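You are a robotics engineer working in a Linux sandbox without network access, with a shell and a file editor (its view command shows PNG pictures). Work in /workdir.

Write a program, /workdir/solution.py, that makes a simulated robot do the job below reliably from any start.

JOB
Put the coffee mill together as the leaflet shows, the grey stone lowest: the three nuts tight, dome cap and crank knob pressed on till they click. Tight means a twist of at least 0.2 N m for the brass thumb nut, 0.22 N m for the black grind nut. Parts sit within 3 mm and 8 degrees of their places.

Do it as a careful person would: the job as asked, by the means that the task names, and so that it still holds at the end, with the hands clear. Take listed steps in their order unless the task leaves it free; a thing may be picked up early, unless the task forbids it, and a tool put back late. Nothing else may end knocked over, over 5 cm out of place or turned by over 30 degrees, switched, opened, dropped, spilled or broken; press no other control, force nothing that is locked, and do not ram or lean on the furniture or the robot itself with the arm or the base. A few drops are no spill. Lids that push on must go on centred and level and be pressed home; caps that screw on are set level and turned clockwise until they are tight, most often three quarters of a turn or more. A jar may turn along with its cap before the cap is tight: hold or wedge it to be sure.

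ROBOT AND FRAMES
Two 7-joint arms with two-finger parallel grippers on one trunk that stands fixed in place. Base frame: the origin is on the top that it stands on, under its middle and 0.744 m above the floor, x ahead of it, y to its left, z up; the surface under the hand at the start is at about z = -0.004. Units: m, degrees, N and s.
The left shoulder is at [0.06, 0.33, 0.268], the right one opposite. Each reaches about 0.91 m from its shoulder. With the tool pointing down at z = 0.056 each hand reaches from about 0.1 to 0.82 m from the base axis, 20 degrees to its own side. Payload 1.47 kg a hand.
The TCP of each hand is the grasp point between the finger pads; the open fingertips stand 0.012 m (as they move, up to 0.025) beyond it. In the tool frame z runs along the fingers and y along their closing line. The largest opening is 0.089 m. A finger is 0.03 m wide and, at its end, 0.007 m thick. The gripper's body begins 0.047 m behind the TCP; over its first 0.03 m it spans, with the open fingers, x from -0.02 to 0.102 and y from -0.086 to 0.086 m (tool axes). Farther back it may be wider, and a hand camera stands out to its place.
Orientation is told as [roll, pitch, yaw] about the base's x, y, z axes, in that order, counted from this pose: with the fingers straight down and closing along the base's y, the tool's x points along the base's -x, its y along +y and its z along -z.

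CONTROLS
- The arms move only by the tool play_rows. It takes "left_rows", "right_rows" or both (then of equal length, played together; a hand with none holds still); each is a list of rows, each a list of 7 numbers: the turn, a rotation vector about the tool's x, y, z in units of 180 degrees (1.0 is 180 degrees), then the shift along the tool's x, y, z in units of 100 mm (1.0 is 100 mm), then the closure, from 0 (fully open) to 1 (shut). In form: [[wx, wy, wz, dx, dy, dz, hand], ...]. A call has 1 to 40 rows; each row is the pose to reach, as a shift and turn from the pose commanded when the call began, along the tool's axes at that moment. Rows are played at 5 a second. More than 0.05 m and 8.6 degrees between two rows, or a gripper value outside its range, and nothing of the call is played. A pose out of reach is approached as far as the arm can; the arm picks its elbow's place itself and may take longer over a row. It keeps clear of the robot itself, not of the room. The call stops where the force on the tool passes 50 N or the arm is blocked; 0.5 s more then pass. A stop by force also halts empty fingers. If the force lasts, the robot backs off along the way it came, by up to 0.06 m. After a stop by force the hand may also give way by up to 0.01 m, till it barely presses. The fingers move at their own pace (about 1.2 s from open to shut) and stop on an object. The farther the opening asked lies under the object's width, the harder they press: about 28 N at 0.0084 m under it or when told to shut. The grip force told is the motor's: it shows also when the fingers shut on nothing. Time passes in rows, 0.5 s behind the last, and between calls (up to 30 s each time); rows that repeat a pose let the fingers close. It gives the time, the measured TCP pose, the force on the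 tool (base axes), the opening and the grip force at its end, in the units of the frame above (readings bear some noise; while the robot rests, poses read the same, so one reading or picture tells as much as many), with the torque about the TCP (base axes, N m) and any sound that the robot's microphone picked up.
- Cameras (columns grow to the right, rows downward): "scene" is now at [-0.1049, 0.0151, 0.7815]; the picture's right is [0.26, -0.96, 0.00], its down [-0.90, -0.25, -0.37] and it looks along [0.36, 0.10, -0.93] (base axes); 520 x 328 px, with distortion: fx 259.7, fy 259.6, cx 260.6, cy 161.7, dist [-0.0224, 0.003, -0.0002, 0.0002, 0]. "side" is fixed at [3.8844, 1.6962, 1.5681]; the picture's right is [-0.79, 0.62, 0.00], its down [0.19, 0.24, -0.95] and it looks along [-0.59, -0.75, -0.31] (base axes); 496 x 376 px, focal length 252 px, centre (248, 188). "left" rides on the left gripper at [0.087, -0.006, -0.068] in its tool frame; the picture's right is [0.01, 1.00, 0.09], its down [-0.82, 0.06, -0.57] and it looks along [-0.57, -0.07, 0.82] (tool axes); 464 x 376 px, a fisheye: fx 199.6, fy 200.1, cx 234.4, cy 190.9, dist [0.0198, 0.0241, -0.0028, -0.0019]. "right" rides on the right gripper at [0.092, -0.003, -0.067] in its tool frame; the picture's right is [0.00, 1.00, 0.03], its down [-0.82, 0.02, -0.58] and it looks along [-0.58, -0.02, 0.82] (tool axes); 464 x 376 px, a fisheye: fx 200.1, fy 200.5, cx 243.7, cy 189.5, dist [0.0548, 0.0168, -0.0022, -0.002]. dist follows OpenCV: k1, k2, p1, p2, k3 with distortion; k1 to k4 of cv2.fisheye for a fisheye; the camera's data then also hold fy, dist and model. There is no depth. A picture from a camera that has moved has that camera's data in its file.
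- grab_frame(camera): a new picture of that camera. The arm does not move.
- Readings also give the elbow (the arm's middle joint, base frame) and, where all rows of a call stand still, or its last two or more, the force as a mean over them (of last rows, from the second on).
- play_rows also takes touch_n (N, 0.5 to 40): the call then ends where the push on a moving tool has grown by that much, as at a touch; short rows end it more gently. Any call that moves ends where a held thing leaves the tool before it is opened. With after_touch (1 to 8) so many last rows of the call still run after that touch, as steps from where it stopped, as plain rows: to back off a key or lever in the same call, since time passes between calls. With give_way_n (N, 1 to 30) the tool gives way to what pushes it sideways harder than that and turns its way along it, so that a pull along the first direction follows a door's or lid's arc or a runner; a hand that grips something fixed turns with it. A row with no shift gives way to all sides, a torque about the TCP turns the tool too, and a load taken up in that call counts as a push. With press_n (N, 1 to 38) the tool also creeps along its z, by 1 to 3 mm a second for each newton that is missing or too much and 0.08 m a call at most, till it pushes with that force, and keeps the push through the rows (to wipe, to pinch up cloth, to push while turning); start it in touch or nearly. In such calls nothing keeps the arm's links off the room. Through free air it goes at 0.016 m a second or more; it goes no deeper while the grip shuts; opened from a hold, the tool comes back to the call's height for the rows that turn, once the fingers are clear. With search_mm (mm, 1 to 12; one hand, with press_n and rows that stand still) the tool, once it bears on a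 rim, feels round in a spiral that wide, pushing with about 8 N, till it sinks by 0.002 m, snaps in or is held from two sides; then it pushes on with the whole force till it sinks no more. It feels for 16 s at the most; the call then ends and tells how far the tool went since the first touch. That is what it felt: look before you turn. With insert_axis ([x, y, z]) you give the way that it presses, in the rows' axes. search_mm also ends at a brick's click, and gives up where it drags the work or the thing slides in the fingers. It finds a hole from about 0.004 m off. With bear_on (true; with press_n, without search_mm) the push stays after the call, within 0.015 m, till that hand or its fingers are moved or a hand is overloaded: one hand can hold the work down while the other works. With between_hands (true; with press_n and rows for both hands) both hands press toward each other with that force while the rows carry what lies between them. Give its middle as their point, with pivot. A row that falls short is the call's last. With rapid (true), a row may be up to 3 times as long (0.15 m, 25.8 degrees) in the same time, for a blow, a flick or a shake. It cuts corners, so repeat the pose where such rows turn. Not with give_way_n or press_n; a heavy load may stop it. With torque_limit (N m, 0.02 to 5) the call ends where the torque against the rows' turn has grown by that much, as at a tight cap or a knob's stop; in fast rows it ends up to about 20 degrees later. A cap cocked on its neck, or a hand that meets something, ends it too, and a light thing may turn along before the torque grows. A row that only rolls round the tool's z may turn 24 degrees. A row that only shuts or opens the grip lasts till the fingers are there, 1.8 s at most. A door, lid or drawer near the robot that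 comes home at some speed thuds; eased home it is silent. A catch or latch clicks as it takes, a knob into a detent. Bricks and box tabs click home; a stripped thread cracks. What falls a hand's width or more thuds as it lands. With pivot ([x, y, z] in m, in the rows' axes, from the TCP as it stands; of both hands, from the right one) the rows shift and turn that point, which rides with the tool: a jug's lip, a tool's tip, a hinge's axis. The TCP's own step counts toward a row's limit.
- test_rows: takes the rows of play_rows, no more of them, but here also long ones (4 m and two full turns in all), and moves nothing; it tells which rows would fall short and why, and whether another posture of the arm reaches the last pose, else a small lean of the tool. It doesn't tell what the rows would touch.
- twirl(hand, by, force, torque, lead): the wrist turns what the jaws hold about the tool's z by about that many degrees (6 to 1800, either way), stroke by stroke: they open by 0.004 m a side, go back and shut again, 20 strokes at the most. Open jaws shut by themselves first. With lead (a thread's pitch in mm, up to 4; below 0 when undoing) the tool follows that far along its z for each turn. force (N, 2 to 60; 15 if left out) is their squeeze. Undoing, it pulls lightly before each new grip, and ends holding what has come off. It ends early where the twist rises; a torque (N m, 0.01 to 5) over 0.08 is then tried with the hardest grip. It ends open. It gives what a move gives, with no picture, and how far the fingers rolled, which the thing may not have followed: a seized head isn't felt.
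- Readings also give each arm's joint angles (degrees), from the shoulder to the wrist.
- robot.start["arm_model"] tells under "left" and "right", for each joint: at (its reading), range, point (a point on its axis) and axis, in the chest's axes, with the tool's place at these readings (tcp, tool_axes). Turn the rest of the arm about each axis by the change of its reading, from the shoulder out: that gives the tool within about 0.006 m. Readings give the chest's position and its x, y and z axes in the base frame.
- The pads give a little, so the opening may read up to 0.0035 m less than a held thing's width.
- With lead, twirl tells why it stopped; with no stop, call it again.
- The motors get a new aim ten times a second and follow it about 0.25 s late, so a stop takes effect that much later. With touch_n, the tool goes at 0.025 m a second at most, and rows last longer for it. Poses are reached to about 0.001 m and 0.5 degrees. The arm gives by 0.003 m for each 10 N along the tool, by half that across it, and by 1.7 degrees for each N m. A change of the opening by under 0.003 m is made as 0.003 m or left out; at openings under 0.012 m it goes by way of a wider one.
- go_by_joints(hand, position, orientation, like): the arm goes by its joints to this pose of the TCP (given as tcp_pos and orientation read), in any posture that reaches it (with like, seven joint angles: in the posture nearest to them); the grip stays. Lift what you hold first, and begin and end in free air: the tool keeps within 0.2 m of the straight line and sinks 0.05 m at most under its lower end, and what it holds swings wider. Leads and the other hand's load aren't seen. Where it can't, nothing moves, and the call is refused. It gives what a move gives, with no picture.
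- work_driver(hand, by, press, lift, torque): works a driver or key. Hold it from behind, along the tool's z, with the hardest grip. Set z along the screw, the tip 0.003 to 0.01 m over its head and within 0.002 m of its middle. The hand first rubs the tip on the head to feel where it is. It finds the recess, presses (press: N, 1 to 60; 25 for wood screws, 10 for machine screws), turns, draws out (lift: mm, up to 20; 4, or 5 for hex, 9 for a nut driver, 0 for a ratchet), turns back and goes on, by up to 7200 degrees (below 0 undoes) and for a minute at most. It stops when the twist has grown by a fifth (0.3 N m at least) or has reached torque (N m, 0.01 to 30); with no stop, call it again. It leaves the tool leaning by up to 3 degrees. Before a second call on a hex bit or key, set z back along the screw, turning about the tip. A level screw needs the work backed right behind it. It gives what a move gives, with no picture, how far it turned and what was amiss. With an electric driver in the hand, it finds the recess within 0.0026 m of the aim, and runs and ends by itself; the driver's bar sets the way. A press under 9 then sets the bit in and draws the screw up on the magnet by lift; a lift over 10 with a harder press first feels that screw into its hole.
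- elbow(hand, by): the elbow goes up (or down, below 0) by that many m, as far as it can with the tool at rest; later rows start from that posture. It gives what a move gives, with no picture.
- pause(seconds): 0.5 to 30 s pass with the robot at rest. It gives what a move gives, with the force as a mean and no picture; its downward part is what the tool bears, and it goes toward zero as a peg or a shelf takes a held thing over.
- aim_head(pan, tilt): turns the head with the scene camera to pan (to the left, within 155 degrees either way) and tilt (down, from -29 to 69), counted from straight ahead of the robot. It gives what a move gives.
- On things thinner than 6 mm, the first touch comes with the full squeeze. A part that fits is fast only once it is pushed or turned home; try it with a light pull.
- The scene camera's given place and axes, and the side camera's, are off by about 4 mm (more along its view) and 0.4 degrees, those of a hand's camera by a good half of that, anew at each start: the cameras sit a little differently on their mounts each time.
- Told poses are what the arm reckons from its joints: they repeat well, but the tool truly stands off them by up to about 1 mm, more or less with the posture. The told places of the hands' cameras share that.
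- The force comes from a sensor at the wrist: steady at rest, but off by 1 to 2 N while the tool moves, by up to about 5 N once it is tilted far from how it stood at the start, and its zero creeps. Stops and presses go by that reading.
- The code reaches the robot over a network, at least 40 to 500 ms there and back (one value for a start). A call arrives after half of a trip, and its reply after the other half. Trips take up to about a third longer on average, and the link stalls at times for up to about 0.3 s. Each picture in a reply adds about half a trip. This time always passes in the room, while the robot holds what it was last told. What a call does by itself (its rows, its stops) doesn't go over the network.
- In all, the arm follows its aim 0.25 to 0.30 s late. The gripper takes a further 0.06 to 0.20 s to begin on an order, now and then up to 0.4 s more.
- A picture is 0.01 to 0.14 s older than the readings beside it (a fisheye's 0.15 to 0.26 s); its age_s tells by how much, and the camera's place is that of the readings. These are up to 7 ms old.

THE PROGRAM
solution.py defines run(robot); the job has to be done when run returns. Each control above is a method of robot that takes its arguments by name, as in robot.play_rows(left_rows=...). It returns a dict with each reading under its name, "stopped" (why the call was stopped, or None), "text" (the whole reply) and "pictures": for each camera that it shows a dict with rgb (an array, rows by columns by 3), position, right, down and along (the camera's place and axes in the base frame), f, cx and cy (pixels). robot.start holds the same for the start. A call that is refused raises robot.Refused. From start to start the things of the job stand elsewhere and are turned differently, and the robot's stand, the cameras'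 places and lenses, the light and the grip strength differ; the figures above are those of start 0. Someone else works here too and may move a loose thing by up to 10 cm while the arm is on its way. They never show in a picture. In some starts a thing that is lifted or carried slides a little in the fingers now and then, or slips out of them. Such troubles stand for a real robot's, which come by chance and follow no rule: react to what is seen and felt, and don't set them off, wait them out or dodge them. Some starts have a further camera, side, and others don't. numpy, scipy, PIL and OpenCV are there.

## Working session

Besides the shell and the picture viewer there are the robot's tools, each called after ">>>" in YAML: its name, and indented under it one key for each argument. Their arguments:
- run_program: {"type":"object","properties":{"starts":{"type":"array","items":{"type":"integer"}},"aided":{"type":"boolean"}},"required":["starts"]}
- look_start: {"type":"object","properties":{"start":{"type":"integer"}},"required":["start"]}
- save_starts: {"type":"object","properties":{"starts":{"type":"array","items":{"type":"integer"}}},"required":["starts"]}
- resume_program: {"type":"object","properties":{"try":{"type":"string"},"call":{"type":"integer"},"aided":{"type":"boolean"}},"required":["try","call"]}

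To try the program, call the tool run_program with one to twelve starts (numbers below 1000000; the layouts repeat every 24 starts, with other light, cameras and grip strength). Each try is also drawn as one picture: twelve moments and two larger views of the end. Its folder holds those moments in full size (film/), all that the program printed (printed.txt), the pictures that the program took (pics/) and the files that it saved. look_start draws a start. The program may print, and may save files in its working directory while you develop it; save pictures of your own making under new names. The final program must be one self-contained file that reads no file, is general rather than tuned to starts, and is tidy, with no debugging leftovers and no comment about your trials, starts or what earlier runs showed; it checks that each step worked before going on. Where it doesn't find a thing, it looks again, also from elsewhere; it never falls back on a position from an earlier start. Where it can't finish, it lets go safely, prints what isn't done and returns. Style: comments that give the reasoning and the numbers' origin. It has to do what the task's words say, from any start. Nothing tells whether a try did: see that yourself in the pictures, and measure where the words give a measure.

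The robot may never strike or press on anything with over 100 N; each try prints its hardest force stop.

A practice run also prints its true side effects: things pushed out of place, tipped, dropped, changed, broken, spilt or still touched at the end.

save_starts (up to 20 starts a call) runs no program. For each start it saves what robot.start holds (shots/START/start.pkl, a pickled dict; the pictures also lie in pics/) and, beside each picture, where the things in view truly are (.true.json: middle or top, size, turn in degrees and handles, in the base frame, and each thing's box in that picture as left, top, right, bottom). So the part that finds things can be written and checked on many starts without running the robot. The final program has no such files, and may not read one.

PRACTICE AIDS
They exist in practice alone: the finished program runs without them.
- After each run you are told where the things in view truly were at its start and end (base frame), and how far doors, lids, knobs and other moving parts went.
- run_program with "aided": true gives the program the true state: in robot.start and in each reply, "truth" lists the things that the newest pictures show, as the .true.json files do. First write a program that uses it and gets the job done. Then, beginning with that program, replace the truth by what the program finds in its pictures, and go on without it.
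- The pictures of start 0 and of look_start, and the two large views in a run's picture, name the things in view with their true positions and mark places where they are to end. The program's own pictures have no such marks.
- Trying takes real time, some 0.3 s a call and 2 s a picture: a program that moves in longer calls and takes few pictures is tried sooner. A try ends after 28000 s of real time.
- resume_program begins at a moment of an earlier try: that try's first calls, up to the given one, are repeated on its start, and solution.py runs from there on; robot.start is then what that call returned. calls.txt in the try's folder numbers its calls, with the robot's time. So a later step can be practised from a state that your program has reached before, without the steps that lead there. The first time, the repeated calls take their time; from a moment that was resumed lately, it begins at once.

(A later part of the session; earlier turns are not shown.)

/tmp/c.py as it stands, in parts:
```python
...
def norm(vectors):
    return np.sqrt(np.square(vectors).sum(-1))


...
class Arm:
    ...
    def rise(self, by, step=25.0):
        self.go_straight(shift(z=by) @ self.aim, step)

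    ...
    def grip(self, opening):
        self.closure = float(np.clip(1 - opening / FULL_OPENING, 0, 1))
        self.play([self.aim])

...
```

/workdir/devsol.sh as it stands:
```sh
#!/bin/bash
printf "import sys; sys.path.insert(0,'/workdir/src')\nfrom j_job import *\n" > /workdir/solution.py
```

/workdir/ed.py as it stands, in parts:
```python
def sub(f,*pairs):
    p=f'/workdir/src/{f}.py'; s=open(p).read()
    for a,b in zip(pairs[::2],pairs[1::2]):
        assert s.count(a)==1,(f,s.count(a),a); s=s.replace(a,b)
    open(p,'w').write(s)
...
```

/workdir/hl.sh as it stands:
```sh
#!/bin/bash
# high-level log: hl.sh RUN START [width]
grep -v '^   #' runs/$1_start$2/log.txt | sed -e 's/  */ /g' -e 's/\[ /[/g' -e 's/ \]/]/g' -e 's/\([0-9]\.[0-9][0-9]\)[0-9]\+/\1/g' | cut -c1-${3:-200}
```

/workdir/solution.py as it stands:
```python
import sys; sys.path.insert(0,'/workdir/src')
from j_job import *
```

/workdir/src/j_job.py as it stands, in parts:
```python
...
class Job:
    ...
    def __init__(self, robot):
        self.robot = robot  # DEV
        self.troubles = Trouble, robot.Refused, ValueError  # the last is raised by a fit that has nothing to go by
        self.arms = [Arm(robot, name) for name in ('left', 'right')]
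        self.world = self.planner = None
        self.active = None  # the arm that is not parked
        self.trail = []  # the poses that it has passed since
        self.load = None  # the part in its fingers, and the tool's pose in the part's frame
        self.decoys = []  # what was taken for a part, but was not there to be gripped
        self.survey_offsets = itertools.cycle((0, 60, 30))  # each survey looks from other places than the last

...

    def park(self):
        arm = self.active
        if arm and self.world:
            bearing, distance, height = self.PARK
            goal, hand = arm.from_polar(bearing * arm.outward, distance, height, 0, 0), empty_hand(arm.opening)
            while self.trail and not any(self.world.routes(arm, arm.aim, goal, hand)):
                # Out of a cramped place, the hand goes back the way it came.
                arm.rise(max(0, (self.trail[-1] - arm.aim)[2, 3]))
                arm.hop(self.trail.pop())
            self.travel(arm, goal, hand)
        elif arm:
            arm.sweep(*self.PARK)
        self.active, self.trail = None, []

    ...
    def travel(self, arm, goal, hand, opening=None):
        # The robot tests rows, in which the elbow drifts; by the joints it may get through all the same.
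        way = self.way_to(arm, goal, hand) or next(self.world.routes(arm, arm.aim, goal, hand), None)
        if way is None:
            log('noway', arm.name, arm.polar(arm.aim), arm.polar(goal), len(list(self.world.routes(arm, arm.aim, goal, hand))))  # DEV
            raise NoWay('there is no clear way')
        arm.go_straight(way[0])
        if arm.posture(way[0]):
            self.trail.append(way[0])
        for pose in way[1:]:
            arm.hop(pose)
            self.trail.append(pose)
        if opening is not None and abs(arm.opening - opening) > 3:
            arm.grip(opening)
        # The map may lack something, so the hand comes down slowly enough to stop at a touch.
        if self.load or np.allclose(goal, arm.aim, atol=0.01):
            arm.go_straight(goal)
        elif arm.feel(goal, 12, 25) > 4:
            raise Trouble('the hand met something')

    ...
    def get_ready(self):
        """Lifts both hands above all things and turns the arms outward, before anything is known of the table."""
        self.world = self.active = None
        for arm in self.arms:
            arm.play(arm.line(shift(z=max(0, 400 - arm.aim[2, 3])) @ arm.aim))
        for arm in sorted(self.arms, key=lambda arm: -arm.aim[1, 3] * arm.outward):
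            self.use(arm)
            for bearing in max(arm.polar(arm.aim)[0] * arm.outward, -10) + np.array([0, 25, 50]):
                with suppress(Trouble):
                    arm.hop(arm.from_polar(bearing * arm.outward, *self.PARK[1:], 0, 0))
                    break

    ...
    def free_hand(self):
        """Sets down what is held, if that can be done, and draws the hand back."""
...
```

```bash
cd /workdir && ./lg.sh 047 410 340 412 250 | grep -v "^ test" | head -16; grep -v "# DEV" src/i_plan.py | sed -n 1,140p
```

```text
 #370 t572.9 {r21, touch_n: 4} p[191.2 321.7 28.4] o[0.1 15.1 -59.8] w51.6 g26.7 F[-0.3 0.3 1.] T[-0.01 -0.05 -0.02] stopped in row 17
 #371 t574.5 {r1} p[191.3 321.8 28.4] o[0.1 15. -59.8] w62.9 g0.0 F[-0.6 0.1 0.8] T[-0.03 -0.08 -0.03] 
 #372 t576.3 {r4} p[191.2 321.4 83.4] o[0.1 15. -59.8] w62.9 g0.1 F[-0.2 -0.1 0.6] T[-0.01 -0.03 -0.01] 
 #375 t580.4 {r7} p[190.8 321.5 99.7] o[0.1 15. -59.8] w62.9 g0.0 F[-0.6 -0.1 0.5] T[0. -0.08 -0.03] right hand out of reach, approached as far as the arm can: row 1 (row 1: the arm would meet the other arm; short by 0.008 m and 0.0 degrees)
TROUBLE find white stone Trouble(the arm fell short)
 #376 t581.6 {r4} p[191. 321.8 101.2] o[0.1 15. -59.8] w62.9 g0.0 F[-0.4 0. 0.5] T[-0.02 -0.07 -0.01] right hand out of reach, approached as far as the arm can: row 1 (row 1: the arm would meet the other arm; short by 0.013 m and 0.0 degrees)
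 #379 t585.8 {r7} p[191. 321.8 101.2] o[0.1 15. -59.8] w62.9 g0.0 F[-0.2 -0.1 0.6] T[0. -0.05 -0.01] right hand out of reach, approached as far as the arm can: row 1 (row 1: the arm would meet the other arm; short by 0.022 m and 0.0 degrees)
TROUBLE find white stone Trouble(the arm fell short)
 #380 t586.9 {r4} p[191. 321.8 101.2] o[0.1 15. -59.8] w62.9 g0.2 F[-0.1 -0.2 0.5] T[0.01 -0.02 -0.01] right hand out of reach, approached as far as the arm can: row 1 (row 1: the arm would meet the other arm; short by 0.014 m and 0.0 degrees)
 #383 t591.2 {r7} p[191.1 321.8 101.2] o[0.1 15. -59.8] w62.9 g0.1 F[-0.4 0. 0.5] T[-0.02 -0.06 -0.02] right hand out of reach, approached as far as the arm can: row 1 (row 1: the arm would meet the other arm; short by 0.022 m and 0.0 degrees)
TROUBLE find white stone Trouble(the arm fell short)
 #384 t592.4 {r4} p[191.1 321.8 101.2] o[0.1 15. -59.8] w62.9 g0.1 F[-0.4 -0.1 0.5] T[0. -0.06 -0.02] right hand out of reach, approached as far as the arm can: row 1 (row 1: the arm would meet the other arm; short by 0.014 m and 0.0 degrees)
 #387 t596.5 {r7} p[191.1 321.8 101.2] o[0.1 15. -59.8] w62.9 g0.0 F[-0.3 -0.1 0.6] T[-0.01 -0.05 -0.01] right hand out of reach, approached as far as the arm can: row 1 (row 1: the arm would meet the other arm; short by 0.022 m and 0.0 degrees)
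TROUBLE find white stone Trouble(the arm fell short)
 #388 t597.7 {r4} p[191.1 321.8 101.2] o[0.1 15. -59.8] w62.9 g0.1 F[-0.4 -0.1 0.5] T[-0.01 -0.06 -0.02] right hand out of reach, approached as far as the arm can: row 1 (row 1: the arm would meet the other arm; short by 0.014 m and 0.0 degrees)
 #391 t601.9 {r7} p[191. 321.8 101.2] o[0.1 15. -59.8] w62.9 g0.1 F[-0.5 0. 0.6] T[-0.02 -0.08 -0.02] right hand out of reach, approached as far as the arm can: row 1 (row 1: the arm would meet the other arm; short by 0.022 m and 0.0 degrees)

# ----------------------------------------------------------------------------
# Choosing how to take a part and where to take it
# ----------------------------------------------------------------------------

HOVER = 55.0  # the hand looks at a part from this far above its grasp
LIFT = 30.0  # a part is carried off from this height, and brought to it
DRAWER_OUT, DRAWER_IN = 86.0, 50.0  # from home: where it is lowered, and where the fingers have to let go


@dataclass(eq=False)
class Grasp:
    arm: Arm
    hold: np.ndarray  # the tool's pose in the part's frame, once the fingers have squared the part up
    tool: np.ndarray = None  # where the fingers shut, in the base frame
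    opening: float = 0  # on the way down to there
    cost: float = 0


@dataclass
class Plan:
    part: Part
    grasp: Grasp
    goal: np.ndarray  # the part's pose afterwards, in the mill's frame
    mounts: bool  # or is it only set down on the table?


def holding(kind, rest, side, tilt, height, offset=0):
    """The tool's pose in the frame of a resting part, the fingertips' edge across its axis at that height on it."""
    pose, sine = kind.resting(rest), np.sin(np.radians(abs(tilt)))
    anchor = apply(pose, UP * height)
    # Tilted, a corner of the 30 mm wide fingers is lowest; it has to keep 1.5 mm off the ground.
    room = anchor[2] - 1.5 if height > 0 else 2
    aside = np.clip(15 - room / max(sine, 0.01), 0, 13) if tilt else 0
    # The fingers have to reach past the middle of a part that lies on its round side.
    deeper = np.clip(room - (15 - aside) * sine, 0, 4) if rest % 180 else 0
    if kind.name == 'drawer' and side % 180:
        anchor[1] -= kind.length / 7.5  # its knob moves its centre of gravity to the front
    elif kind.name == 'drawer':
        deeper = -14  # at its ends, the fingers stop short of the knob
    hold = inverse(pose) @ tool_pose(anchor + heading(side) * offset, side, tilt)
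    return hold @ shift(-np.sign(tilt) * aside, 0, deeper - fingertip(kind.span(hold)))


def laden_hand(kind, hold):
    return np.r_[empty_hand(kind.span(hold)), apply(inverse(hold), kind.shape.edge[::2])]


class Planner:
    # What it costs to come closer to something than each of MARGINS.
    CRAMP = np.array([0, 0, 5, 2, 0.8, 0.4])
    SHIFT_TILTS = (0, 15, -15, 25, -25, 35, -35, -45, -55)  # beyond 35 the camera meets the table

    def __init__(self, world, arms, way_to):
        self.world, self.arms, self.way_to = world, arms, way_to
        self.strains = {}
        self.setbacks = []  # (arm, tool pose) where a plan has failed

    def strain(self, arm, tool, width, opening, least=2):
        """How awkward it is to grip or let go at the pose; infinite where the arm does
        not get there from above or keeps less than the least margin from other things."""
        key = arm, (tool.round(2) + 0.0).tobytes(), round(opening), least
        if key not in self.strains:
            self.strains[key] = np.inf
            if arm.reaches(tool) and arm.reaches(shift(z=HOVER) @ tool):
                hits = self.world.hits(self.world.arm_points(arm, tool, empty_hand(opening)))
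                # The map is too coarse for the spindle between fingers less than 16 mm apart.
                if not hits[MARGINS.index(least)] and not self.world.hits(apply(tool, empty_hand(max(width, 16))))[0]:
                    (_, distance, _, twist, _), elbow = arm.polar(tool), arm.posture(tool)[0][3]
                    # From about 170 mm, the robot may find the wrist too near the other arm's shoulder.
                    apart = norm((apply(tool, -UP * arm.HAND) - arm.shoulder * [1, -1, 1])[:2])
                    self.strains[key] = (self.CRAMP @ ((hits > 0) + hits / 100) + (190 / apart) ** 6
                                         + (twist / 160) ** 4 + ((distance - 450) / 250) ** 2 + (45 / elbow) ** 6)
        return self.strains[key]

    def redraw(self, without):
        self.world.redraw(without)
        self.strains = {}

    def distrust(self, arm, tool):
        """Poses like those that have failed cost more, and in the end they are barred."""
        cost = sum(3 + 6 * (norm(rotation_vector(inverse(failed) @ tool)) < 40) for other, failed in self.setbacks
                   if other is arm and norm((failed - tool)[:3, 3]) < 30)
        return cost if cost < 12 else np.inf

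    def grasps(self, part, tilts, least, skew=0, offset=0):
        """The ways to take a part as it lies, the easiest first. The fingers
        may come down turned from it by a skew, and beside its middle by an offset."""
        kind, rest, found = part.kind, part.rest, []
        sides = (0, 90, 180, 270) if rest % 180 or rest and kind.period else kind.sides
        for side, tilt in itertools.product(sides, tilts):
            endwise = rest % 180 and side % 180
            heights = [max(kind.hold, min(0.55 * kind.height, 10) if tilt else 0.3)]
            if endwise or rest == 180 or rest and kind.length:
                heights = [kind.height / 2]
            elif kind.hold < 0:  # fingertips can only reach below a part that lies on the board's rib
                heights.append(kind.hold)
            for height, arm, spare in itertools.product(heights, self.arms, (20, 10)):
                hold = holding(kind, rest, side, tilt, height, offset)
                opening = min(kind.span(hold) + spare, FULL_OPENING)
                tool = turn_about(apply(part.pose @ hold, UP * fingertip(opening)), skew) @ part.pose @ hold
                cost = self.strain(arm, tool, kind.span(hold), opening, least) + self.distrust(arm, tool)
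                if cost < np.inf and kind.shape.distance(
                        apply(inverse(part.pose) @ tool, empty_hand(opening)[::2])).min() > 1.5:
                    cost += (2 * (spare < 20) + 10 * bool(endwise) + 20 * (kind.hold < 0 < height)
                             + abs(skew) / 10 + abs(offset) / 4 + abs(tilt - tilts[0]) / 20
                             + norm(rotation_vector(inverse(arm.aim) @ tool)) / 150)
                    found.append(Grasp(arm, hold, tool, opening, cost))
        return sorted(found, key=lambda grasp: grasp.cost)

    def options(self, part, grasps, goals, mounts):
        """The plans that join one of the grasps with one of the goals, the easiest first."""
        found = []
        for grasp, goal in itertools.product(grasps, goals):
            width = part.kind.span(grasp.hold)
            # Set down with tilted fingers, a part may have to fall the last 3 mm.
            tool = shift(z=part.kind.short if mounts else 3) @ self.world.mill @ goal @ grasp.hold
            if abs(tool[2, 1]) < 0.1 and -60 < side_and_tilt(tool)[1] < 50:
                cost = (grasp.cost + self.distrust(grasp.arm, tool)
                        + self.strain(grasp.arm, tool, width, width + 10, 2 if mounts else 10))
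                if mounts and part.kind.name == 'drawer':
                    slide = self.world.mill[:3, 1] * (DRAWER_OUT - DRAWER_IN) * self.world.scale
                    cost += self.strain(grasp.arm, shift(*slide) @ tool, width, width + 10)
                found.append((cost, Plan(part, grasp, goal, mounts)))
        return [plan for cost, plan in sorted(found, key=first_item) if cost < np.inf]

    def first_workable(self, plans, refused):
        """The first plan that the robot agrees to; `refused` gathers the tool poses that it does not."""
        for plan in plans:
            grasp, goal = plan.grasp, self.world.mill @ plan.goal
            ends = ((grasp.tool, empty_hand(grasp.opening)),
                    (goal @ grasp.hold, laden_hand(plan.part.kind, grasp.hold)))
            if len(refused) < 60 and not any(arm is grasp.arm and np.allclose(tool, other, atol=0.05)
                                             for tool, _ in ends for arm, other in refused):
                barred = next((tool for tool, hand in ends if not self.way_to(grasp.arm, tool, hand)), None)
                (start, _), (end, laden) = ends
                if barred is None and any(self.world.routes(grasp.arm, *shift(z=LIFT) @ [start, end], laden)):
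                    return plan
                refused.append((grasp.arm, end if barred is None else barred))
        return None
```

```bash
cd /workdir && sed -n '470,$p' src/j_job.py | grep -v "# DEV"; grep -n "def routes" -A48 src/g_world.py | cut -d- -f2- 
```

```text
        if sticks_out > 3:
            raise Stuck('it does not shut')

    def turning_room(self, part):
        """The arm with the longest free stroke about a nut: (arm, tool at its start, degrees)."""
        self.planner.redraw([part])
        width, strokes = part.kind.width, []
        for arm in self.arms:
            point = apply(arm.mill @ inverse(self.world.mill) @ part.pose, UP * (3 + fingertip(width)))
            tools = [tool_pose(point, azimuth(point - arm.shoulder) + twist) for twist in range(150, -151, -10)]
            for free, run in itertools.groupby(tools, lambda tool: self.planner.strain(
                    arm, tool, width, width + 10) < np.inf):
                run = list(run)[1:-1]
                if free and len(run) > 3:
                    strokes.append((arm, run[0], 10 * (len(run) - 1)))
        for arm, tool, stroke in sorted(strokes, key=lambda found: -found[2] - 50 * (found[0] is self.active)):
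            while stroke >= 30 and self.way_to(arm, tool, empty_hand(width + 10)):
                if self.way_to(arm, tool @ turn(z=stroke), empty_hand(width + 10)):
                    return arm, tool, stroke
                stroke -= 30
        raise Trouble('there is no room to turn it')

    def screw_down(self, part):
        """Runs a nut down its thread of 1 mm pitch, stroke by stroke, and pulls it tight."""
        kind = part.kind
        arm, seated, stroke = self.turning_room(part)
        self.go(arm, shift(z=30) @ seated, kind.width + 10)
        start = shift(z=kind.short) @ seated
        if arm.feel(start, 5) > 2:
            raise Trouble('the fingers do not get round it')
        angles, slack = np.linspace(0, stroke, int(np.ceil(stroke / 20)) + 1), []
        for _ in range(int(12 * 360 / stroke)):  # over twice the turns that the thread takes
            slack.append(arm.twist)
            arm.grip(0)
            if not -5 < arm.opening - kind.width < 3:
                arm.grip(kind.width + 10)
                raise Moved('it is not on its thread')
            sink, tight = min(1 / 360, (start[2, 3] - seated[2, 3]) / stroke), False
            if arm.play([start @ turn(z=angle) @ shift(z=sink * angle) for angle in angles[1:]], torque_limit=0.15):
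                left = stroke - rotation_vector(inverse(start) @ arm.aim @ turn(z=10))[2] % 360 + 10
                tight = self.pull_tight(arm, np.median(slack), left + 10)
            arm.grip(kind.width + 10)
            part.screwed += stroke
            if tight and part.screwed < 360 * (kind.short - 3):
                raise Stuck('it jams above its seat')
            if tight:
                return
            start = start @ shift(z=sink * stroke)
            turned = rotation_vector(inverse(start) @ arm.aim @ turn(z=10))[2] % 360 - 10
            arm.move([start @ turn(z=angle) for angle in np.linspace(turned, 0, int(turned / 20) + 2)[1:]])
        raise Trouble('it does not get tight')

    def pull_tight(self, arm, slack, room):
        """After a stop the arm springs back, so the last of the turn is made in small steps."""
        twists, most = [], 0.0
        while len(twists) < min(room, 90) / 3 and most < self.TIGHT:
            arm.play([arm.aim @ turn(z=3)])
            twists.append(arm.twist - slack)
            most = max(most, sum(twists[-3:]) / 3)  # single readings scatter by 0.03 N m
        return most >= (self.LEAST_TIGHT if len(twists) >= 30 else self.TIGHT)

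    def press_home(self, part):
        """A part slides in the fingers before it clicks, so the shut fingertips push on its top."""
        top = apply(self.active.mill @ inverse(self.world.mill) @ part.pose, UP * part.kind.height)
        arm, tool = self.reach_for(top, 0, 15)
        if arm.feel(shift(z=-4) @ tool, 4, 3) < 1:
            raise Moved('it is not on its pin')
        for force in (12, 18, 24, 30, 38):
            arm.feel(shift(z=-22) @ tool, force, 1.5)
            if any(arm.clicks for arm in self.arms):  # a light catch may have clicked while it was put on
                arm.feel(shift(z=-22) @ tool, min(force + 6, 38), 1.5)  # the click comes a millimetre before the end
                return
        raise Trouble('it does not click')

    def crank_turn(self, knob=None):
        """Measures how far the mounted crank is turned from its place."""
        crank = self.mounted('crank')
        views = self.look_at(apply(crank.pose, [50, 0, 10]), self.CLOSE_UP[2:], 2)
        if not views:
            raise Trouble('the crank cannot be seen')

        def posed(view, angle):
            return view.arm.mill @ turn(z=angle) @ shift(z=crank.kind.seat)

        def sights(q):
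            for view, error in zip(views, q[1:].reshape(-1, 3)):
                pose = inverse(view.camera) @ shift(*error) @ posed(view, rough + q[0])
                knobs = [(knob.kind.shape, pose @ self.pin(knob.kind))] if knob else []
                yield from [(view, crank.kind.shape, pose, knobs)] + [(view, *seen, ()) for seen in knobs]

        rough = max(range(-60, 61), key=lambda angle: sum(
            outline_support([view], crank.kind.shape, posed(view, angle)) for view in views))
        # With the knob on there are edges enough to fit each picture's own error of a millimetre too.
        spread = [2.0] + [1.0 if knob else 0.001] * 3 * len(views)
        fine = fit(lambda q: list(sights(q)), spread, (3, 2) * bool(knob) + (2, 1.5, 1.5))[0]
        crank.pose = self.world.mill @ turn(z=rough + fine) @ shift(z=crank.kind.seat)
        return rough + fine

    def wind_crank(self, knob, angle):
        """Turns the crank by its knob. It goes stiffly, and the hand lags by about 0.5 mm for each newton."""
        knob.pose = self.world.mill @ self.seats(knob.kind)[0]
        arm, tool = self.reach_for(apply(knob.pose, UP * knob.kind.hold), knob.kind.width + 16, 25)
        arm.feel(tool)
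        arm.grip(0)
        way, gripped = (turn_about(self.world.mill[:3, 3], angle) @ tool - tool)[:3, 3], arm.tool
        ordered = gone = 0.0
        while gone < norm(way) - 0.3 and ordered < gone + 8:
            ordered += np.clip(norm(way) - gone, 1.1, 3)
            arm.go_straight(shift(*unit(way) * ordered) @ tool, 1.6)
            gone = unit(way) @ (arm.tool - gripped)[:3, 3]
        arm.grip(knob.kind.width + 16)
        arm.rise(HOVER, 15)

    def square_crank(self):
        """Brings the knob to its place: 2.2 degrees of the crank would put it 3 mm off."""
        knob = self.mounted('knob')
        angle = self.crank_turn(knob)
        for _ in range(4):
            if abs(angle) > 1:
                self.wind_crank(knob, -angle)
                angle = self.crank_turn(knob)
        if abs(angle) > 2.2:
            raise Stuck(f'it stays turned by {angle:.0f} degrees')
        return True

    def carry_out(self, plan):
        arm, goal, at = plan.grasp.arm, self.world.mill @ plan.goal, plan.grasp.tool
        try:
            self.pick(plan.part, plan.grasp)
            at = goal @ plan.grasp.hold
            if not plan.mounts:
                return self.set_down(arm, goal)
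            (self.slide_drawer if plan.part.kind.name == 'drawer' else self.thread_on)(arm, arm.mill @ plan.goal)
        except Trouble as trouble:
            if 'left the tool' not in str(trouble):  # a slip says nothing against the plan
                self.planner.setbacks.append((arm, at))
            raise
        self.world.loose.remove(plan.part)
        self.world.mounted.append(plan.part)

    def advance(self, part, seats):
        """Makes the next move toward mounting a part; returns whether it is on the mill then."""
        for lost in self.world.loose:
            if lost.pose is None and (lost is part or lost.last_seen is not None):
                self.find(lost)
        plan = self.planner.next_move(part, seats)
        if plan is None and self.active:  # the hand may be hemmed in where it is
            self.park()
            return False
        if plan is None:
            if not self.planner.setbacks:  # then it may well be something else that looks like the part
                self.decoys.append(Part(part.kind, part.pose))
                part.pose = None
            self.planner.setbacks = []
            raise Trouble('no hand can bring it to its place')
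        self.carry_out(plan)
        return part in self.world.mounted

    def fasten(self, part):
        try:
            if part.kind.name in ('thumb nut', 'grind nut'):
                self.screw_down(part)
            elif part.kind.name in ('cap', 'knob'):
                self.press_home(part)
        except Moved:
            self.world.mounted.remove(part)
            self.world.loose.append(part)
            part.pose, part.screwed = None, 0
            raise
        return True

    def persist(self, step, tries):
        """Repeats a step until it tells that it is done; gives up after so many troubles."""
        for _ in range(4 * tries):
            try:
                if step():
                    return
            except self.troubles as trouble:
                self.free_hand()
                tries -= getattr(trouble, 'weight', 1)
                if tries <= 0:
                    raise
        raise Trouble('it gets no nearer to its place')

    def mount(self, part):
        if part.kind.name == 'knob':  # its pin has moved with the grind nut
            self.persist(lambda: self.crank_turn() is not None, 3)
        seats, self.planner.setbacks = self.seats(part.kind), []
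        for arm in self.arms:
            arm.clicks = 0
        self.persist(lambda: (part in self.world.mounted or self.advance(part, seats)) and self.fasten(part), 10)
        self.free_hand()


def run(robot):
    job, to_do = Job(robot), [kind.name for kind in KINDS] + ['setting of the crank']
    try:
        job.persist(job.take_stock, 3)
        for part in list(job.world.loose):
            job.mount(part)
            to_do.remove(part.kind.name)
        job.persist(job.square_crank, 3)
    except job.troubles as trouble:
        print(f'Stopped at the {to_do[0]}: {trouble}. Not done: {", ".join(to_do)}.')
    with suppress(*job.troubles):
        job.park()
225:    def routes(self, arm, start, goal, hand):
        """Ways from above the start to above the goal, each over one hump and
        no higher than needed; those with the widest margin come first."""
        first, last = arm.polar(start), arm.polar(goal)
        for level, detour in itertools.product((5, 3, 1), self.detours(arm, first, last)):
            corners = [first, *detour, last]
            way = np.vstack([first, *map(hops, corners, corners[1:])])
            way[:, 2] = min(first[2], last[2])
            legs = [polar_line(*ends, 25) for ends in zip(way, way[1:])]
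            legs[0] = legs[0][level == 1:]  # a hand that is too near something has to get away all the same
            needed = [max(self.floor(arm, place, hand, level) for place in leg) for leg in legs]
            needed = np.maximum([first[2], *needed], [*needed, last[2]])
            way[:, 2] = np.minimum(np.maximum.accumulate(needed), np.maximum.accumulate(needed[::-1])[::-1])
            poses = [shift(z=way[0, 2] - first[2]) @ start] + [arm.from_polar(*place) for place in way[1:]]
            # Raising the hand does not raise the upper arm, so that is checked again.
            if way[:, 2].max() < 520 and all(
                    arm.reaches(pose, 174) and self.depth(self.arm_points(arm, pose, hand[:1]), level) < 0
                    or np.allclose(pose, start) for pose in poses):
                yield poses
```

```bash
cd /workdir && cat > e1.py <<'EOF'
from ed import *
sub('j_job', """                # Out of a cramped place, the hand goes back the way it came.
                arm.rise(max(0, (self.trail[-1] - arm.aim)[2, 3]))
                arm.hop(self.trail.pop())
""", """                self.step_back(arm)
""",
"""    def park(self):
""", '''    def step_back(self, arm):
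        """Out of a cramped place, the empty hand goes back the way it came."""
        pose, opening = self.trail[-1]
        arm.rise(max(0, (pose - arm.aim)[2, 3]))
        if arm.opening > opening + 3:
            arm.grip(opening)
        arm.hop(pose)
        self.trail.pop()

    def leave_other_arm(self):
        """By the other arm's shoulder, the robot may refuse every new way."""
        arm = self.active
        with suppress(Trouble):
            while self.trail and norm((arm.aim[:3, 3] - arm.shoulder * [1, -1, 1])[:2]) < 280:
                self.step_back(arm)

    def park(self):
''',
"self.trail = []  # the poses that it has passed since", "self.trail = []  # the poses that it has passed since, each with its opening there",
"self.trail.append(way[0])", "self.trail.append((way[0], arm.opening))",
"self.trail.append(pose)", "self.trail.append((pose, arm.opening))",
"""                self.free_hand()
                tries -=""", """                self.free_hand()
                if isinstance(trouble, NoWay) or 'fell short' in str(trouble):
                    self.leave_other_arm()
                tries -=""",
"        self.world = self.active = None\n", "        self.world, self.active, self.trail = None, None, []\n")
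EOF
python e1.py; grep -n "trail" src/j_job.py | cut -c1-140; ./devsol.sh; echo "L.resume='/workdir/runs/047_start410/state0.pkl'" >> solution.py
```

```text
31:        self.trail = []  # the poses that it has passed since, each with its opening there
40:        pose, opening = self.trail[-1]
45:        self.trail.pop()
51:            while self.trail and norm((arm.aim[:3, 3] - arm.shoulder * [1, -1, 1])[:2]) < 280:
59:            while self.trail and not any(self.world.routes(arm, arm.aim, goal, hand)):
64:        self.active, self.trail = None, []
88:            self.trail.append((way[0], arm.opening))
91:            self.trail.append((pose, arm.opening))
126:        self.world, self.active, self.trail = None, None, []
```

>>> resume_program:
  try: "047_start410"
  call: 304
  aided: true

```text
start 410: the program ran to its end; ended at 2638 s after 1237 calls; force stops 0; side effects: none; picture: runs/048_start410/film.png
truly, at the start (base frame, m): grounds drawer middle [0.432, 0.369, 0.014], turned 53.0 degrees; grey bed stone middle [0.284, 0.393, 0.005], turned 10.0 degrees; white runner stone middle [0.188, 0.327, 0.005], turned 119.0 degrees; square drive sleeve middle [0.285, 0.066, 0.047], turned 41.0 degrees; stone casing middle [0.195, 0.246, 0.016], turned -146.0 degrees; copper hopper middle [0.56, 0.514, 0.016], turned -101.0 degrees; feed worm middle [0.201, 0.552, 0.022], turned -180.0 degrees; mill crank middle [0.405, -0.069, 0.008], turned 170.0 degrees; thrust washer middle [0.262, 0.006, 0.015], turned -119.0 degrees; red spacer middle [0.348, 0.048, 0.003], turned -135.0 degrees; brass thumb nut middle [0.104, -0.098, 0.005], turned -24.0 degrees; brass thumb nut middle [0.196, 0.145, 0.005], turned 85.0 degrees; black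 grind nut middle [0.441, 0.127, 0.004], turned 161.0 degrees; dome cap middle [0.503, 0.133, 0.005], turned 104.0 degrees; crank knob middle [0.481, -0.181, 0.01], turned -177.0 degrees; parts board middle [0.256, -0.045, 0.011], turned -97.0 degrees
truly, at the end (base frame, m): grounds drawer middle [0.326, 0.224, 0.023], turned -97.0 degrees; white runner stone middle [0.349, 0.221, 0.087], turned 83.0 degrees; stone casing middle [0.35, 0.22, 0.081], turned -13.0 degrees; copper hopper middle [0.35, 0.221, 0.12], turned -97.0 degrees; feed worm middle [0.349, 0.221, 0.122], turned 85.0 degrees; mill crank middle [0.346, 0.195, 0.159], turned -96.0 degrees; thrust washer middle [0.349, 0.221, 0.164], turned -158.0 degrees; brass thumb nut middle [0.357, 0.294, 0.112], turned 2.0 degrees; brass thumb nut middle [0.341, 0.148, 0.112], turned -87.0 degrees; black grind nut middle [0.349, 0.221, 0.186], turned -30.0 degrees; dome cap middle [0.349, 0.221, 0.203], turned -108.0 degrees; crank knob middle [0.34, 0.14, 0.173], turned -142.0 degrees
```

```bash
cd /workdir && ./devsol.sh; grep "^PLAN\|^TROUBLE" runs/048_start410/log.txt | sed 's/  */ /g' | cut -c1-150 | head -24; ./hl.sh 047 412 170 | grep -A3 -B3 "^TROUBLE pick worm" | grep -v "^ test" | head -30
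```

```text
PLAN white stone right [187.69 110.59] 4.4 [ 78.47 664.68 27.53 39.86 -15. ] [ 42.77 510.98 27.53 17.23 -15. ]
TROUBLE set white stone Trouble('the arm fell short')
PLAN white stone left [187.69 110.59] 4.9 [ 1.49 136.57 26.19 39.87 25. ] [-39.81 495.29 26.19 -35.19 25. ]
PLAN casing right [385.71 68.78] 2.0 [ 76.18 592.29 37.87 103.82 -15. ] [ 26.53 347.97 37.87 33.47 -15. ]
PLAN drawer left [ -4.54 136.95] 6.3 [ 6.48 371.34 29.38 136.38 15. ] [-15.21 438.51 29.38 -44.79 15. ]
TROUBLE pick drawer Moved('it is no longer there')
PLAN drawer left [ -4.54 136.95] 0.6 [ 19.49 404.22 30.09 123.05 -0. ] [-15.37 431.86 30.09 -14.63 0. ]
PLAN drawer right mount 2.1 [ 52.64 686.3 30.09 97.36 0. ] [ 72.88 590.37 39.76 100.6 -0. ]
PLAN grey stone left mount 1.1 [ 18.35 236.86 24.81 69.73 33. ] [-22.85 309.3 89.83 -88.66 33. ]
PLAN sleeve left mount 0.6 [-49.26 346.68 91.85 -14.6 0. ] [-20.63 309.25 165.54 16.12 0. ]
TROUBLE pick sleeve Moved('it lies otherwise')
PLAN sleeve right mount 0.7 [ 60.34 455.74 91.85 72.25 -0. ] [ 62.29 622.4 165.54 -66.8 0. ]
PLAN white stone left mount 1.0 [-40.25 495.25 24.81 -49.75 33. ] [-20.06 320.8 107.17 15.05 33. ]
PLAN casing left mount 0.7 [-56.79 590.94 35.26 86.79 33. ] [-22.28 315.89 100.28 -52.72 33. ]
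PLAN hopper left mount 0.6 [ 19.03 529. 45.4 -119.99 33. ] [-22.67 312.24 149.43 -73.85 33. ]
PLAN thumb nut right mount 2.1 [ 73.82 493.62 26.72 106.18 -0. ] [ 59.54 554.34 133.46 60.46 -0. ]
PLAN thumb nut left mount 0.3 [-84.03 431.61 26.72 9.03 -0. ] [ -6.85 299.91 133.46 81.85 -0. ]
PLAN worm left mount 0.6 [ 57.39 263.34 65.86 49.14 0. ] [-20.63 309.25 165.55 32.12 -0. ]
PLAN crank left mount 0.3 [-47.55 548.85 23.16 37.06 -0. ] [-20.63 309.25 174.86 108.12 -0. ]
PLAN washer left mount 2.1 [-57.96 383.53 35.43 57.96 -0. ] [-20.63 309.25 184.97 -9.37 -0. ]
PLAN spacer left mount 1.6 [-44.32 404.32 23.65 14.32 -0. ] [-20.63 309.25 193.78 20.63 -0. ]
PLAN grind nut left mount 0.5 [-28.03 432.41 22.66 28.03 -0. ] [-20.63 309.25 205.25 5.63 -0. ]
TROUBLE pick grind nut Moved('it is not between the fingers')
PLAN grind nut right mount 1.7 [ 50.1 595.85 22.66 -50.1 -0. ] [ 62.29 622.4 205.25 -47.29 -0. ]
TROUBLE pick worm NoWay(Refused('it found no way there; nothing moved'))
PLAN worm right mount 6.8 [75.73 710.45 57.37 -6.56 -0.] [61.15 603.44 148.49 72.38 -0.]
TROUBLE pick worm NoWay(Refused('it found no way there; nothing moved'))
PLAN worm right mount 10.1 [75.73 710.45 57.37 -51.56 -0.] [61.15 603.44 148.49 27.38 -0.]
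TROUBLE pick worm NoWay(Refused('it found no way there; nothing moved'))
PLAN worm right mount 13.6 [75.73 710.45 57.37 -96.56 -0.] [61.15 603.44 148.49 72.38 0.]
TROUBLE pick worm NoWay(Refused('it found no way there; nothing moved'))
PLAN worm left [-231.92 -3.32] 2.4 [11.03 180.8 56.52 58.13 15.] [18.04 328.41 56.52 -3.04 15.]
close worm 0.58 [235. 358. 15.] err[-0.18 0.46 -0.54] yaw -0 lean 0/0
```

>>> run_program:
  starts: [416,417,418,419,420,421,422,423]
  aided: true

```text
start 416: the program ran to its end; ended at 1966 s after 1419 calls; force stops 0; side effects: none; picture: runs/049_start416/film.png
truly, at the start (base frame, m): grounds drawer middle [0.304, -0.179, 0.011], turned -142.0 degrees; grey bed stone middle [0.175, -0.21, 0.002], turned 42.0 degrees; white runner stone middle [0.079, -0.236, 0.002], turned -150.0 degrees; square drive sleeve middle [0.551, -0.061, 0.043], turned 44.0 degrees; stone casing middle [0.115, 0.027, 0.013], turned -84.0 degrees; copper hopper middle [0.192, 0.169, 0.013], turned 59.0 degrees; feed worm middle [0.201, 0.006, 0.019], turned 14.0 degrees; mill crank middle [0.625, 0.077, 0.005], turned -12.0 degrees; thrust washer middle [0.615, -0.075, 0.012], turned -19.0 degrees; red spacer middle [0.569, 0.008, 0.0], turned 6.0 degrees; brass thumb nut middle [0.519, -0.014, 0.002], turned 122.0 degrees; brass thumb nut middle [0.628, 0.188, 0.002], turned 168.0 degrees; black grind nut middle [0.42, 0.176, 0.001], turned -174.0 degrees; dome cap middle [0.585, 0.14, 0.002], turned 45.0 degrees; crank knob middle [0.873, -0.011, 0.007], turned 15.0 degrees; leaflet middle [0.466, 0.322, 0.127], turned 3.0 degrees
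truly, at the end (base frame, m): grounds drawer middle [0.391, -0.024, 0.019], turned 4.0 degrees; stone casing middle [0.389, -0.001, 0.075], turned -86.0 degrees; copper hopper middle [0.39, -0.001, 0.112], turned -176.0 degrees; feed worm middle [0.39, -0.001, 0.114], turned 5.0 degrees; mill crank middle [0.414, 0.001, 0.15], turned 5.0 degrees; thrust washer middle [0.389, -0.001, 0.155], turned 139.0 degrees; brass thumb nut middle [0.46, 0.004, 0.104], turned -172.0 degrees; brass thumb nut middle [0.319, -0.006, 0.105], turned -103.0 degrees; black grind nut middle [0.389, -0.001, 0.175], turned 126.0 degrees; dome cap middle [0.389, -0.001, 0.193], turned -15.0 degrees; crank knob middle [0.467, 0.005, 0.164], turned 168.0 degrees

start 417: the program ran to its end; ended at 1889 s after 1168 calls; force stops 0; side effects: none; picture: runs/049_start417/film.png
truly, at the start (base frame, m): grounds drawer middle [0.286, 0.344, 0.013], turned -108.0 degrees; grey bed stone middle [0.479, 0.16, 0.005], turned -151.0 degrees; white runner stone middle [0.403, 0.464, 0.005], turned 18.0 degrees; square drive sleeve middle [0.166, 0.023, 0.042], turned 166.0 degrees; stone casing middle [0.532, 0.331, 0.015], turned 46.0 degrees; copper hopper middle [0.641, 0.2, 0.015], turned -46.0 degrees; feed worm middle [0.42, 0.006, 0.02], turned 79.0 degrees; mill crank middle [0.183, -0.277, 0.007], turned -68.0 degrees; thrust washer middle [0.126, -0.025, 0.014], turned -117.0 degrees; red spacer middle [0.033, -0.162, 0.011], turned -52.0 degrees; brass thumb nut middle [0.331, -0.038, 0.005], turned -166.0 degrees; brass thumb nut middle [0.251, -0.013, 0.005], turned -105.0 degrees; black grind nut middle [0.045, 0.146, 0.004], turned -129.0 degrees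; dome cap middle [0.272, -0.206, 0.005], turned 175.0 degrees; crank knob middle [0.32, -0.133, 0.01], turned 77.0 degrees; leaflet middle [0.502, -0.189, 0.129], turned -120.0 degrees
truly, at the end (base frame, m): grounds drawer middle [0.296, 0.115, 0.021], turned -130.0 degrees; stone casing middle [0.312, 0.102, 0.072], turned 179.0 degrees; copper hopper middle [0.313, 0.102, 0.107], turned -130.0 degrees; feed worm middle [0.313, 0.102, 0.108], turned -130.0 degrees; mill crank middle [0.299, 0.085, 0.141], turned -130.0 degrees; thrust washer middle [0.313, 0.102, 0.146], turned -135.0 degrees; brass thumb nut middle [0.355, 0.153, 0.1], turned -172.0 degrees; brass thumb nut middle [0.271, 0.052, 0.1], turned 165.0 degrees; black grind nut middle [0.313, 0.102, 0.165], turned 8.0 degrees; dome cap middle [0.313, 0.102, 0.181], turned 146.0 degrees; crank knob middle [0.267, 0.047, 0.154], turned 61.0 degrees

start 418: the program ran to its end; ended at 1660 s after 1106 calls; force stops 0; side effects: none; picture: runs/049_start418/film.png
truly, at the start (base frame, m): grounds drawer middle [0.055, 0.207, 0.011], turned 36.0 degrees; grey bed stone middle [0.258, 0.275, 0.002], turned 133.0 degrees; white runner stone middle [0.309, 0.51, 0.002], turned 76.0 degrees; square drive sleeve middle [0.233, -0.042, 0.042], turned 10.0 degrees; stone casing middle [0.23, 0.38, 0.012], turned -144.0 degrees; copper hopper middle [0.405, 0.172, 0.012], turned -101.0 degrees; feed worm middle [0.34, 0.359, 0.018], turned -23.0 degrees; mill crank middle [0.407, 0.009, 0.005], turned 9.0 degrees; thrust washer middle [0.225, -0.103, 0.012], turned 81.0 degrees; red spacer middle [0.115, -0.034, 0.0], turned -174.0 degrees; brass thumb nut middle [0.403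, -0.34, 0.001], turned 95.0 degrees; brass thumb nut middle [0.475, -0.219, 0.001], turned 23.0 degrees; black grind nut middle [0.389, -0.076, 0.0], turned 74.0 degrees; dome cap middle [0.351, -0.115, 0.002], turned -2.0 degrees; crank knob middle [0.557, -0.132, 0.007], turned 94.0 degrees; coffee pot middle [0.595, -0.407, 0.088], turned -59.0 degrees
truly, at the end (base frame, m): grounds drawer middle [0.239, 0.103, 0.019], turned -92.0 degrees; white runner stone middle [0.261, 0.101, 0.08], turned -2.0 degrees; stone casing middle [0.261, 0.102, 0.074], turned -144.0 degrees; copper hopper middle [0.261, 0.101, 0.111], turned -92.0 degrees; feed worm middle [0.261, 0.101, 0.113], turned 180.0 degrees; mill crank middle [0.26, 0.077, 0.148], turned -92.0 degrees; thrust washer middle [0.261, 0.102, 0.153], turned 13.0 degrees; brass thumb nut middle [0.259, 0.031, 0.104], turned 57.0 degrees; brass thumb nut middle [0.264, 0.171, 0.104], turned -155.0 degrees; black grind nut middle [0.261, 0.101, 0.174], turned -136.0 degrees; dome cap middle [0.261, 0.101, 0.191], turned -62.0 degrees; crank knob middle [0.259, 0.024, 0.162], turned -89.0 degrees

start 419: the program ran to its end; ended at 1581 s after 1175 calls; force stops 0; side effects: none; picture: runs/049_start419/film.png
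truly, at the start (base frame, m): grounds drawer middle [0.188, 0.326, 0.014], turned 83.0 degrees; grey bed stone middle [0.341, 0.675, 0.005], turned -108.0 degrees; white runner stone middle [0.18, 0.573, 0.005], turned 84.0 degrees; square drive sleeve middle [0.325, 0.049, 0.046], turned 42.0 degrees; stone casing middle [0.519, 0.158, 0.016], turned 163.0 degrees; copper hopper middle [0.518, 0.591, 0.016], turned -115.0 degrees; feed worm middle [0.382, 0.429, 0.022], turned -81.0 degrees; mill crank middle [0.548, -0.134, 0.008], turned -49.0 degrees; thrust washer middle [0.317, -0.016, 0.015], turned 65.0 degrees; red spacer middle [0.427, 0.003, 0.003], turned 105.0 degrees; brass thumb nut middle [0.112, -0.063, 0.005], turned -43.0 degrees; brass thumb nut middle [0.35, -0.275, 0.005], turned -85.0 degrees; black grind nut middle [0.455, -0.186, 0.004], turned -134.0 degrees; dome cap middle [0.2, -0.107, 0.005], turned 145.0 degrees; crank knob middle [0.398, -0.096, 0.011], turned -73.0 degrees; coffee pot middle [0.679, -0.338, 0.089], turned -66.0 degrees
truly, at the end (base frame, m): grounds drawer middle [0.327, 0.193, 0.023], turned -94.0 degrees; stone casing middle [0.35, 0.191, 0.079], turned -153.0 degrees; copper hopper middle [0.35, 0.192, 0.118], turned -94.0 degrees; feed worm middle [0.351, 0.192, 0.119], turned 87.0 degrees; mill crank middle [0.349, 0.167, 0.156], turned -94.0 degrees; thrust washer middle [0.35, 0.193, 0.161], turned 176.0 degrees; brass thumb nut middle [0.345, 0.121, 0.11], turned -80.0 degrees; brass thumb nut middle [0.356, 0.264, 0.11], turned -156.0 degrees; black grind nut middle [0.35, 0.192, 0.182], turned -123.0 degrees; dome cap middle [0.35, 0.192, 0.199], turned 102.0 degrees; crank knob middle [0.345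, 0.113, 0.17], turned -151.0 degrees

start 420: the program ran to its end; ended at 1514 s after 1080 calls; force stops 0; side effects: none; picture: runs/049_start420/film.png
truly, at the start (base frame, m): grounds drawer middle [0.3, 0.321, 0.017], turned 120.0 degrees; grey bed stone middle [0.529, 0.088, 0.008], turned 61.0 degrees; white runner stone middle [0.266, -0.123, 0.008], turned -2.0 degrees; square drive sleeve middle [0.265, 0.058, 0.049], turned -11.0 degrees; stone casing middle [0.431, 0.38, 0.018], turned 76.0 degrees; copper hopper middle [0.698, 0.235, 0.018], turned 164.0 degrees; feed worm middle [0.644, 0.338, 0.025], turned -25.0 degrees; mill crank middle [0.755, 0.471, 0.01], turned 84.0 degrees; thrust washer middle [0.233, 0.008, 0.018], turned 73.0 degrees; red spacer middle [0.185, -0.19, 0.006], turned 101.0 degrees; brass thumb nut middle [0.227, -0.167, 0.007], turned 85.0 degrees; brass thumb nut middle [0.16, -0.01, 0.016], turned -38.0 degrees; black grind nut middle [0.441, 0.485, 0.006], turned -130.0 degrees; dome cap middle [0.443, 0.063, 0.008], turned -106.0 degrees; crank knob middle [0.155, 0.136, 0.013], turned 109.0 degrees; leaflet middle [0.595, -0.097, 0.124], turned -146.0 degrees
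truly, at the end (base frame, m): grounds drawer middle [0.379, 0.176, 0.025], turned -136.0 degrees; white runner stone middle [0.396, 0.159, 0.088], turned -136.0 degrees; stone casing middle [0.396, 0.159, 0.082], turned 30.0 degrees; copper hopper middle [0.396, 0.16, 0.12], turned -136.0 degrees; feed worm middle [0.396, 0.159, 0.122], turned 44.0 degrees; mill crank middle [0.378, 0.142, 0.159], turned -137.0 degrees; thrust washer middle [0.396, 0.16, 0.164], turned 37.0 degrees; brass thumb nut middle [0.448, 0.21, 0.112], turned -17.0 degrees; brass thumb nut middle [0.344, 0.11, 0.112], turned -101.0 degrees; black grind nut middle [0.396, 0.16, 0.185], turned 163.0 degrees; dome cap middle [0.396, 0.16, 0.202], turned -47.0 degrees; crank knob middle [0.338, 0.105, 0.173], turned 104.0 degrees

start 421: the program ran to its end; ended at 1620 s after 1085 calls; force stops 0; side effects: none; picture: runs/049_start421/film.png
truly, at the start (base frame, m): grounds drawer middle [0.449, 0.181, 0.012], turned 174.0 degrees; grey bed stone middle [0.362, 0.251, 0.004], turned 77.0 degrees; white runner stone middle [0.251, 0.25, 0.004], turned -66.0 degrees; square drive sleeve middle [0.242, -0.075, 0.042], turned 142.0 degrees; stone casing middle [0.406, 0.327, 0.014], turned -112.0 degrees; copper hopper middle [0.548, 0.433, 0.014], turned -83.0 degrees; feed worm middle [0.379, 0.443, 0.02], turned 173.0 degrees; mill crank middle [0.291, 0.379, 0.006], turned -77.0 degrees; thrust washer middle [0.224, -0.138, 0.013], turned -83.0 degrees; red spacer middle [0.219, 0.16, 0.002], turned -18.0 degrees; brass thumb nut middle [0.38, -0.213, 0.003], turned 147.0 degrees; brass thumb nut middle [0.448, -0.195, 0.003], turned 64.0 degrees; black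 grind nut middle [0.398, -0.304, 0.002], turned -38.0 degrees; dome cap middle [0.609, -0.18, 0.004], turned -12.0 degrees; crank knob middle [0.46, -0.083, 0.009], turned -127.0 degrees; parts board middle [0.219, -0.184, 0.009], turned -96.0 degrees
truly, at the end (base frame, m): grounds drawer middle [0.326, 0.086, 0.02], turned -93.0 degrees; grey bed stone middle [0.348, 0.085, 0.063], turned -92.0 degrees; white runner stone middle [0.348, 0.085, 0.079], turned 179.0 degrees; square drive sleeve middle [0.348, 0.085, 0.11], turned 87.0 degrees; stone casing middle [0.348, 0.084, 0.073], turned -172.0 degrees; copper hopper middle [0.349, 0.085, 0.109], turned 87.0 degrees; feed worm middle [0.348, 0.085, 0.111], turned -2.0 degrees; mill crank middle [0.347, 0.061, 0.145], turned -93.0 degrees; thrust washer middle [0.349, 0.085, 0.15], turned -89.0 degrees; brass thumb nut middle [0.345, 0.017, 0.102], turned -62.0 degrees; brass thumb nut middle [0.351, 0.153, 0.102], turned 28.0 degrees; black grind nut middle [0.348, 0.085, 0.17], turned -67.0 degrees; dome cap middle [0.348, 0.085, 0.186], turned -12.0 degrees; crank knob middle [0.344, 0.01, 0.159], turned -119.0 degrees

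start 422: the program ran to its end; ended at 1625 s after 1096 calls; force stops 0; side effects: none; picture: runs/049_start422/film.png
truly, at the start (base frame, m): grounds drawer middle [0.378, -0.009, 0.016], turned 10.0 degrees; grey bed stone middle [0.273, 0.419, 0.006], turned -116.0 degrees; white runner stone middle [0.18, 0.515, 0.006], turned 131.0 degrees; square drive sleeve middle [0.278, 0.081, 0.048], turned 99.0 degrees; stone casing middle [0.437, 0.313, 0.017], turned -123.0 degrees; copper hopper middle [0.539, 0.577, 0.017], turned -177.0 degrees; feed worm middle [0.473, 0.208, 0.024], turned -161.0 degrees; mill crank middle [0.468, 0.451, 0.009], turned 48.0 degrees; thrust washer middle [0.251, 0.012, 0.017], turned 86.0 degrees; red spacer middle [0.325, -0.23, 0.004], turned -53.0 degrees; brass thumb nut middle [0.122, 0.119, 0.006], turned -43.0 degrees; brass thumb nut middle [0.361, 0.126, 0.014], turned -56.0 degrees; black grind nut middle [0.267, -0.246, 0.005], turned 65.0 degrees; dome cap middle [0.487, 0.097, 0.006], turned -162.0 degrees; crank knob middle [0.444, -0.059, 0.012], turned -15.0 degrees; coffee pot middle [0.618, -0.248, 0.093], turned -59.0 degrees
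truly, at the end (base frame, m): grounds drawer middle [0.305, 0.237, 0.024], turned -95.0 degrees; white runner stone middle [0.329, 0.235, 0.088], turned 85.0 degrees; stone casing middle [0.328, 0.235, 0.082], turned 117.0 degrees; copper hopper middle [0.328, 0.235, 0.12], turned -96.0 degrees; feed worm middle [0.329, 0.234, 0.122], turned 176.0 degrees; mill crank middle [0.327, 0.209, 0.159], turned -95.0 degrees; thrust washer middle [0.328, 0.235, 0.164], turned 108.0 degrees; brass thumb nut middle [0.322, 0.162, 0.112], turned -82.0 degrees; brass thumb nut middle [0.335, 0.308, 0.112], turned 125.0 degrees; black grind nut middle [0.328, 0.235, 0.186], turned 27.0 degrees; dome cap middle [0.328, 0.235, 0.203], turned 138.0 degrees; crank knob middle [0.322, 0.154, 0.174], turned 150.0 degrees

start 423: the program ran to its end; ended at 1741 s after 1262 calls; force stops 0; side effects: none; picture: runs/049_start423/film.png
truly, at the start (base frame, m): grounds drawer middle [0.421, 0.006, 0.012], turned -45.0 degrees; grey bed stone middle [0.454, 0.21, 0.003], turned 86.0 degrees; white runner stone middle [0.473, 0.294, 0.003], turned -3.0 degrees; square drive sleeve middle [0.292, -0.019, 0.042], turned 69.0 degrees; stone casing middle [0.125, 0.221, 0.013], turned 147.0 degrees; copper hopper middle [0.509, 0.489, 0.013], turned -171.0 degrees; feed worm middle [0.276, 0.568, 0.019], turned 89.0 degrees; mill crank middle [0.196, 0.358, 0.006], turned -132.0 degrees; thrust washer middle [0.293, -0.058, 0.013], turned -116.0 degrees; red spacer middle [0.215, -0.301, 0.001], turned -174.0 degrees; brass thumb nut middle [0.479, 0.12, 0.003], turned -4.0 degrees; brass thumb nut middle [0.114, 0.011, 0.003], turned 153.0 degrees; black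 grind nut middle [0.39, -0.212, 0.002], turned 88.0 degrees; dome cap middle [0.173, 0.026, 0.003], turned 146.0 degrees; crank knob middle [0.343, 0.279, 0.008], turned 57.0 degrees; parts board middle [0.286, -0.11, 0.008], turned -97.0 degrees
truly, at the end (base frame, m): grounds drawer middle [0.316, 0.15, 0.02], turned -91.0 degrees; white runner stone middle [0.338, 0.15, 0.079], turned -89.0 degrees; stone casing middle [0.338, 0.15, 0.073], turned -64.0 degrees; copper hopper middle [0.338, 0.15, 0.109], turned 89.0 degrees; feed worm middle [0.338, 0.15, 0.111], turned 179.0 degrees; mill crank middle [0.337, 0.127, 0.145], turned -92.0 degrees; brass thumb nut middle [0.339, 0.218, 0.102], turned -87.0 degrees; brass thumb nut middle [0.336, 0.082, 0.102], turned -44.0 degrees; black grind nut middle [0.338, 0.15, 0.17], turned -63.0 degrees; dome cap middle [0.338, 0.15, 0.188], turned 56.0 degrees; crank knob middle [0.336, 0.075, 0.159], turned 99.0 degrees
```

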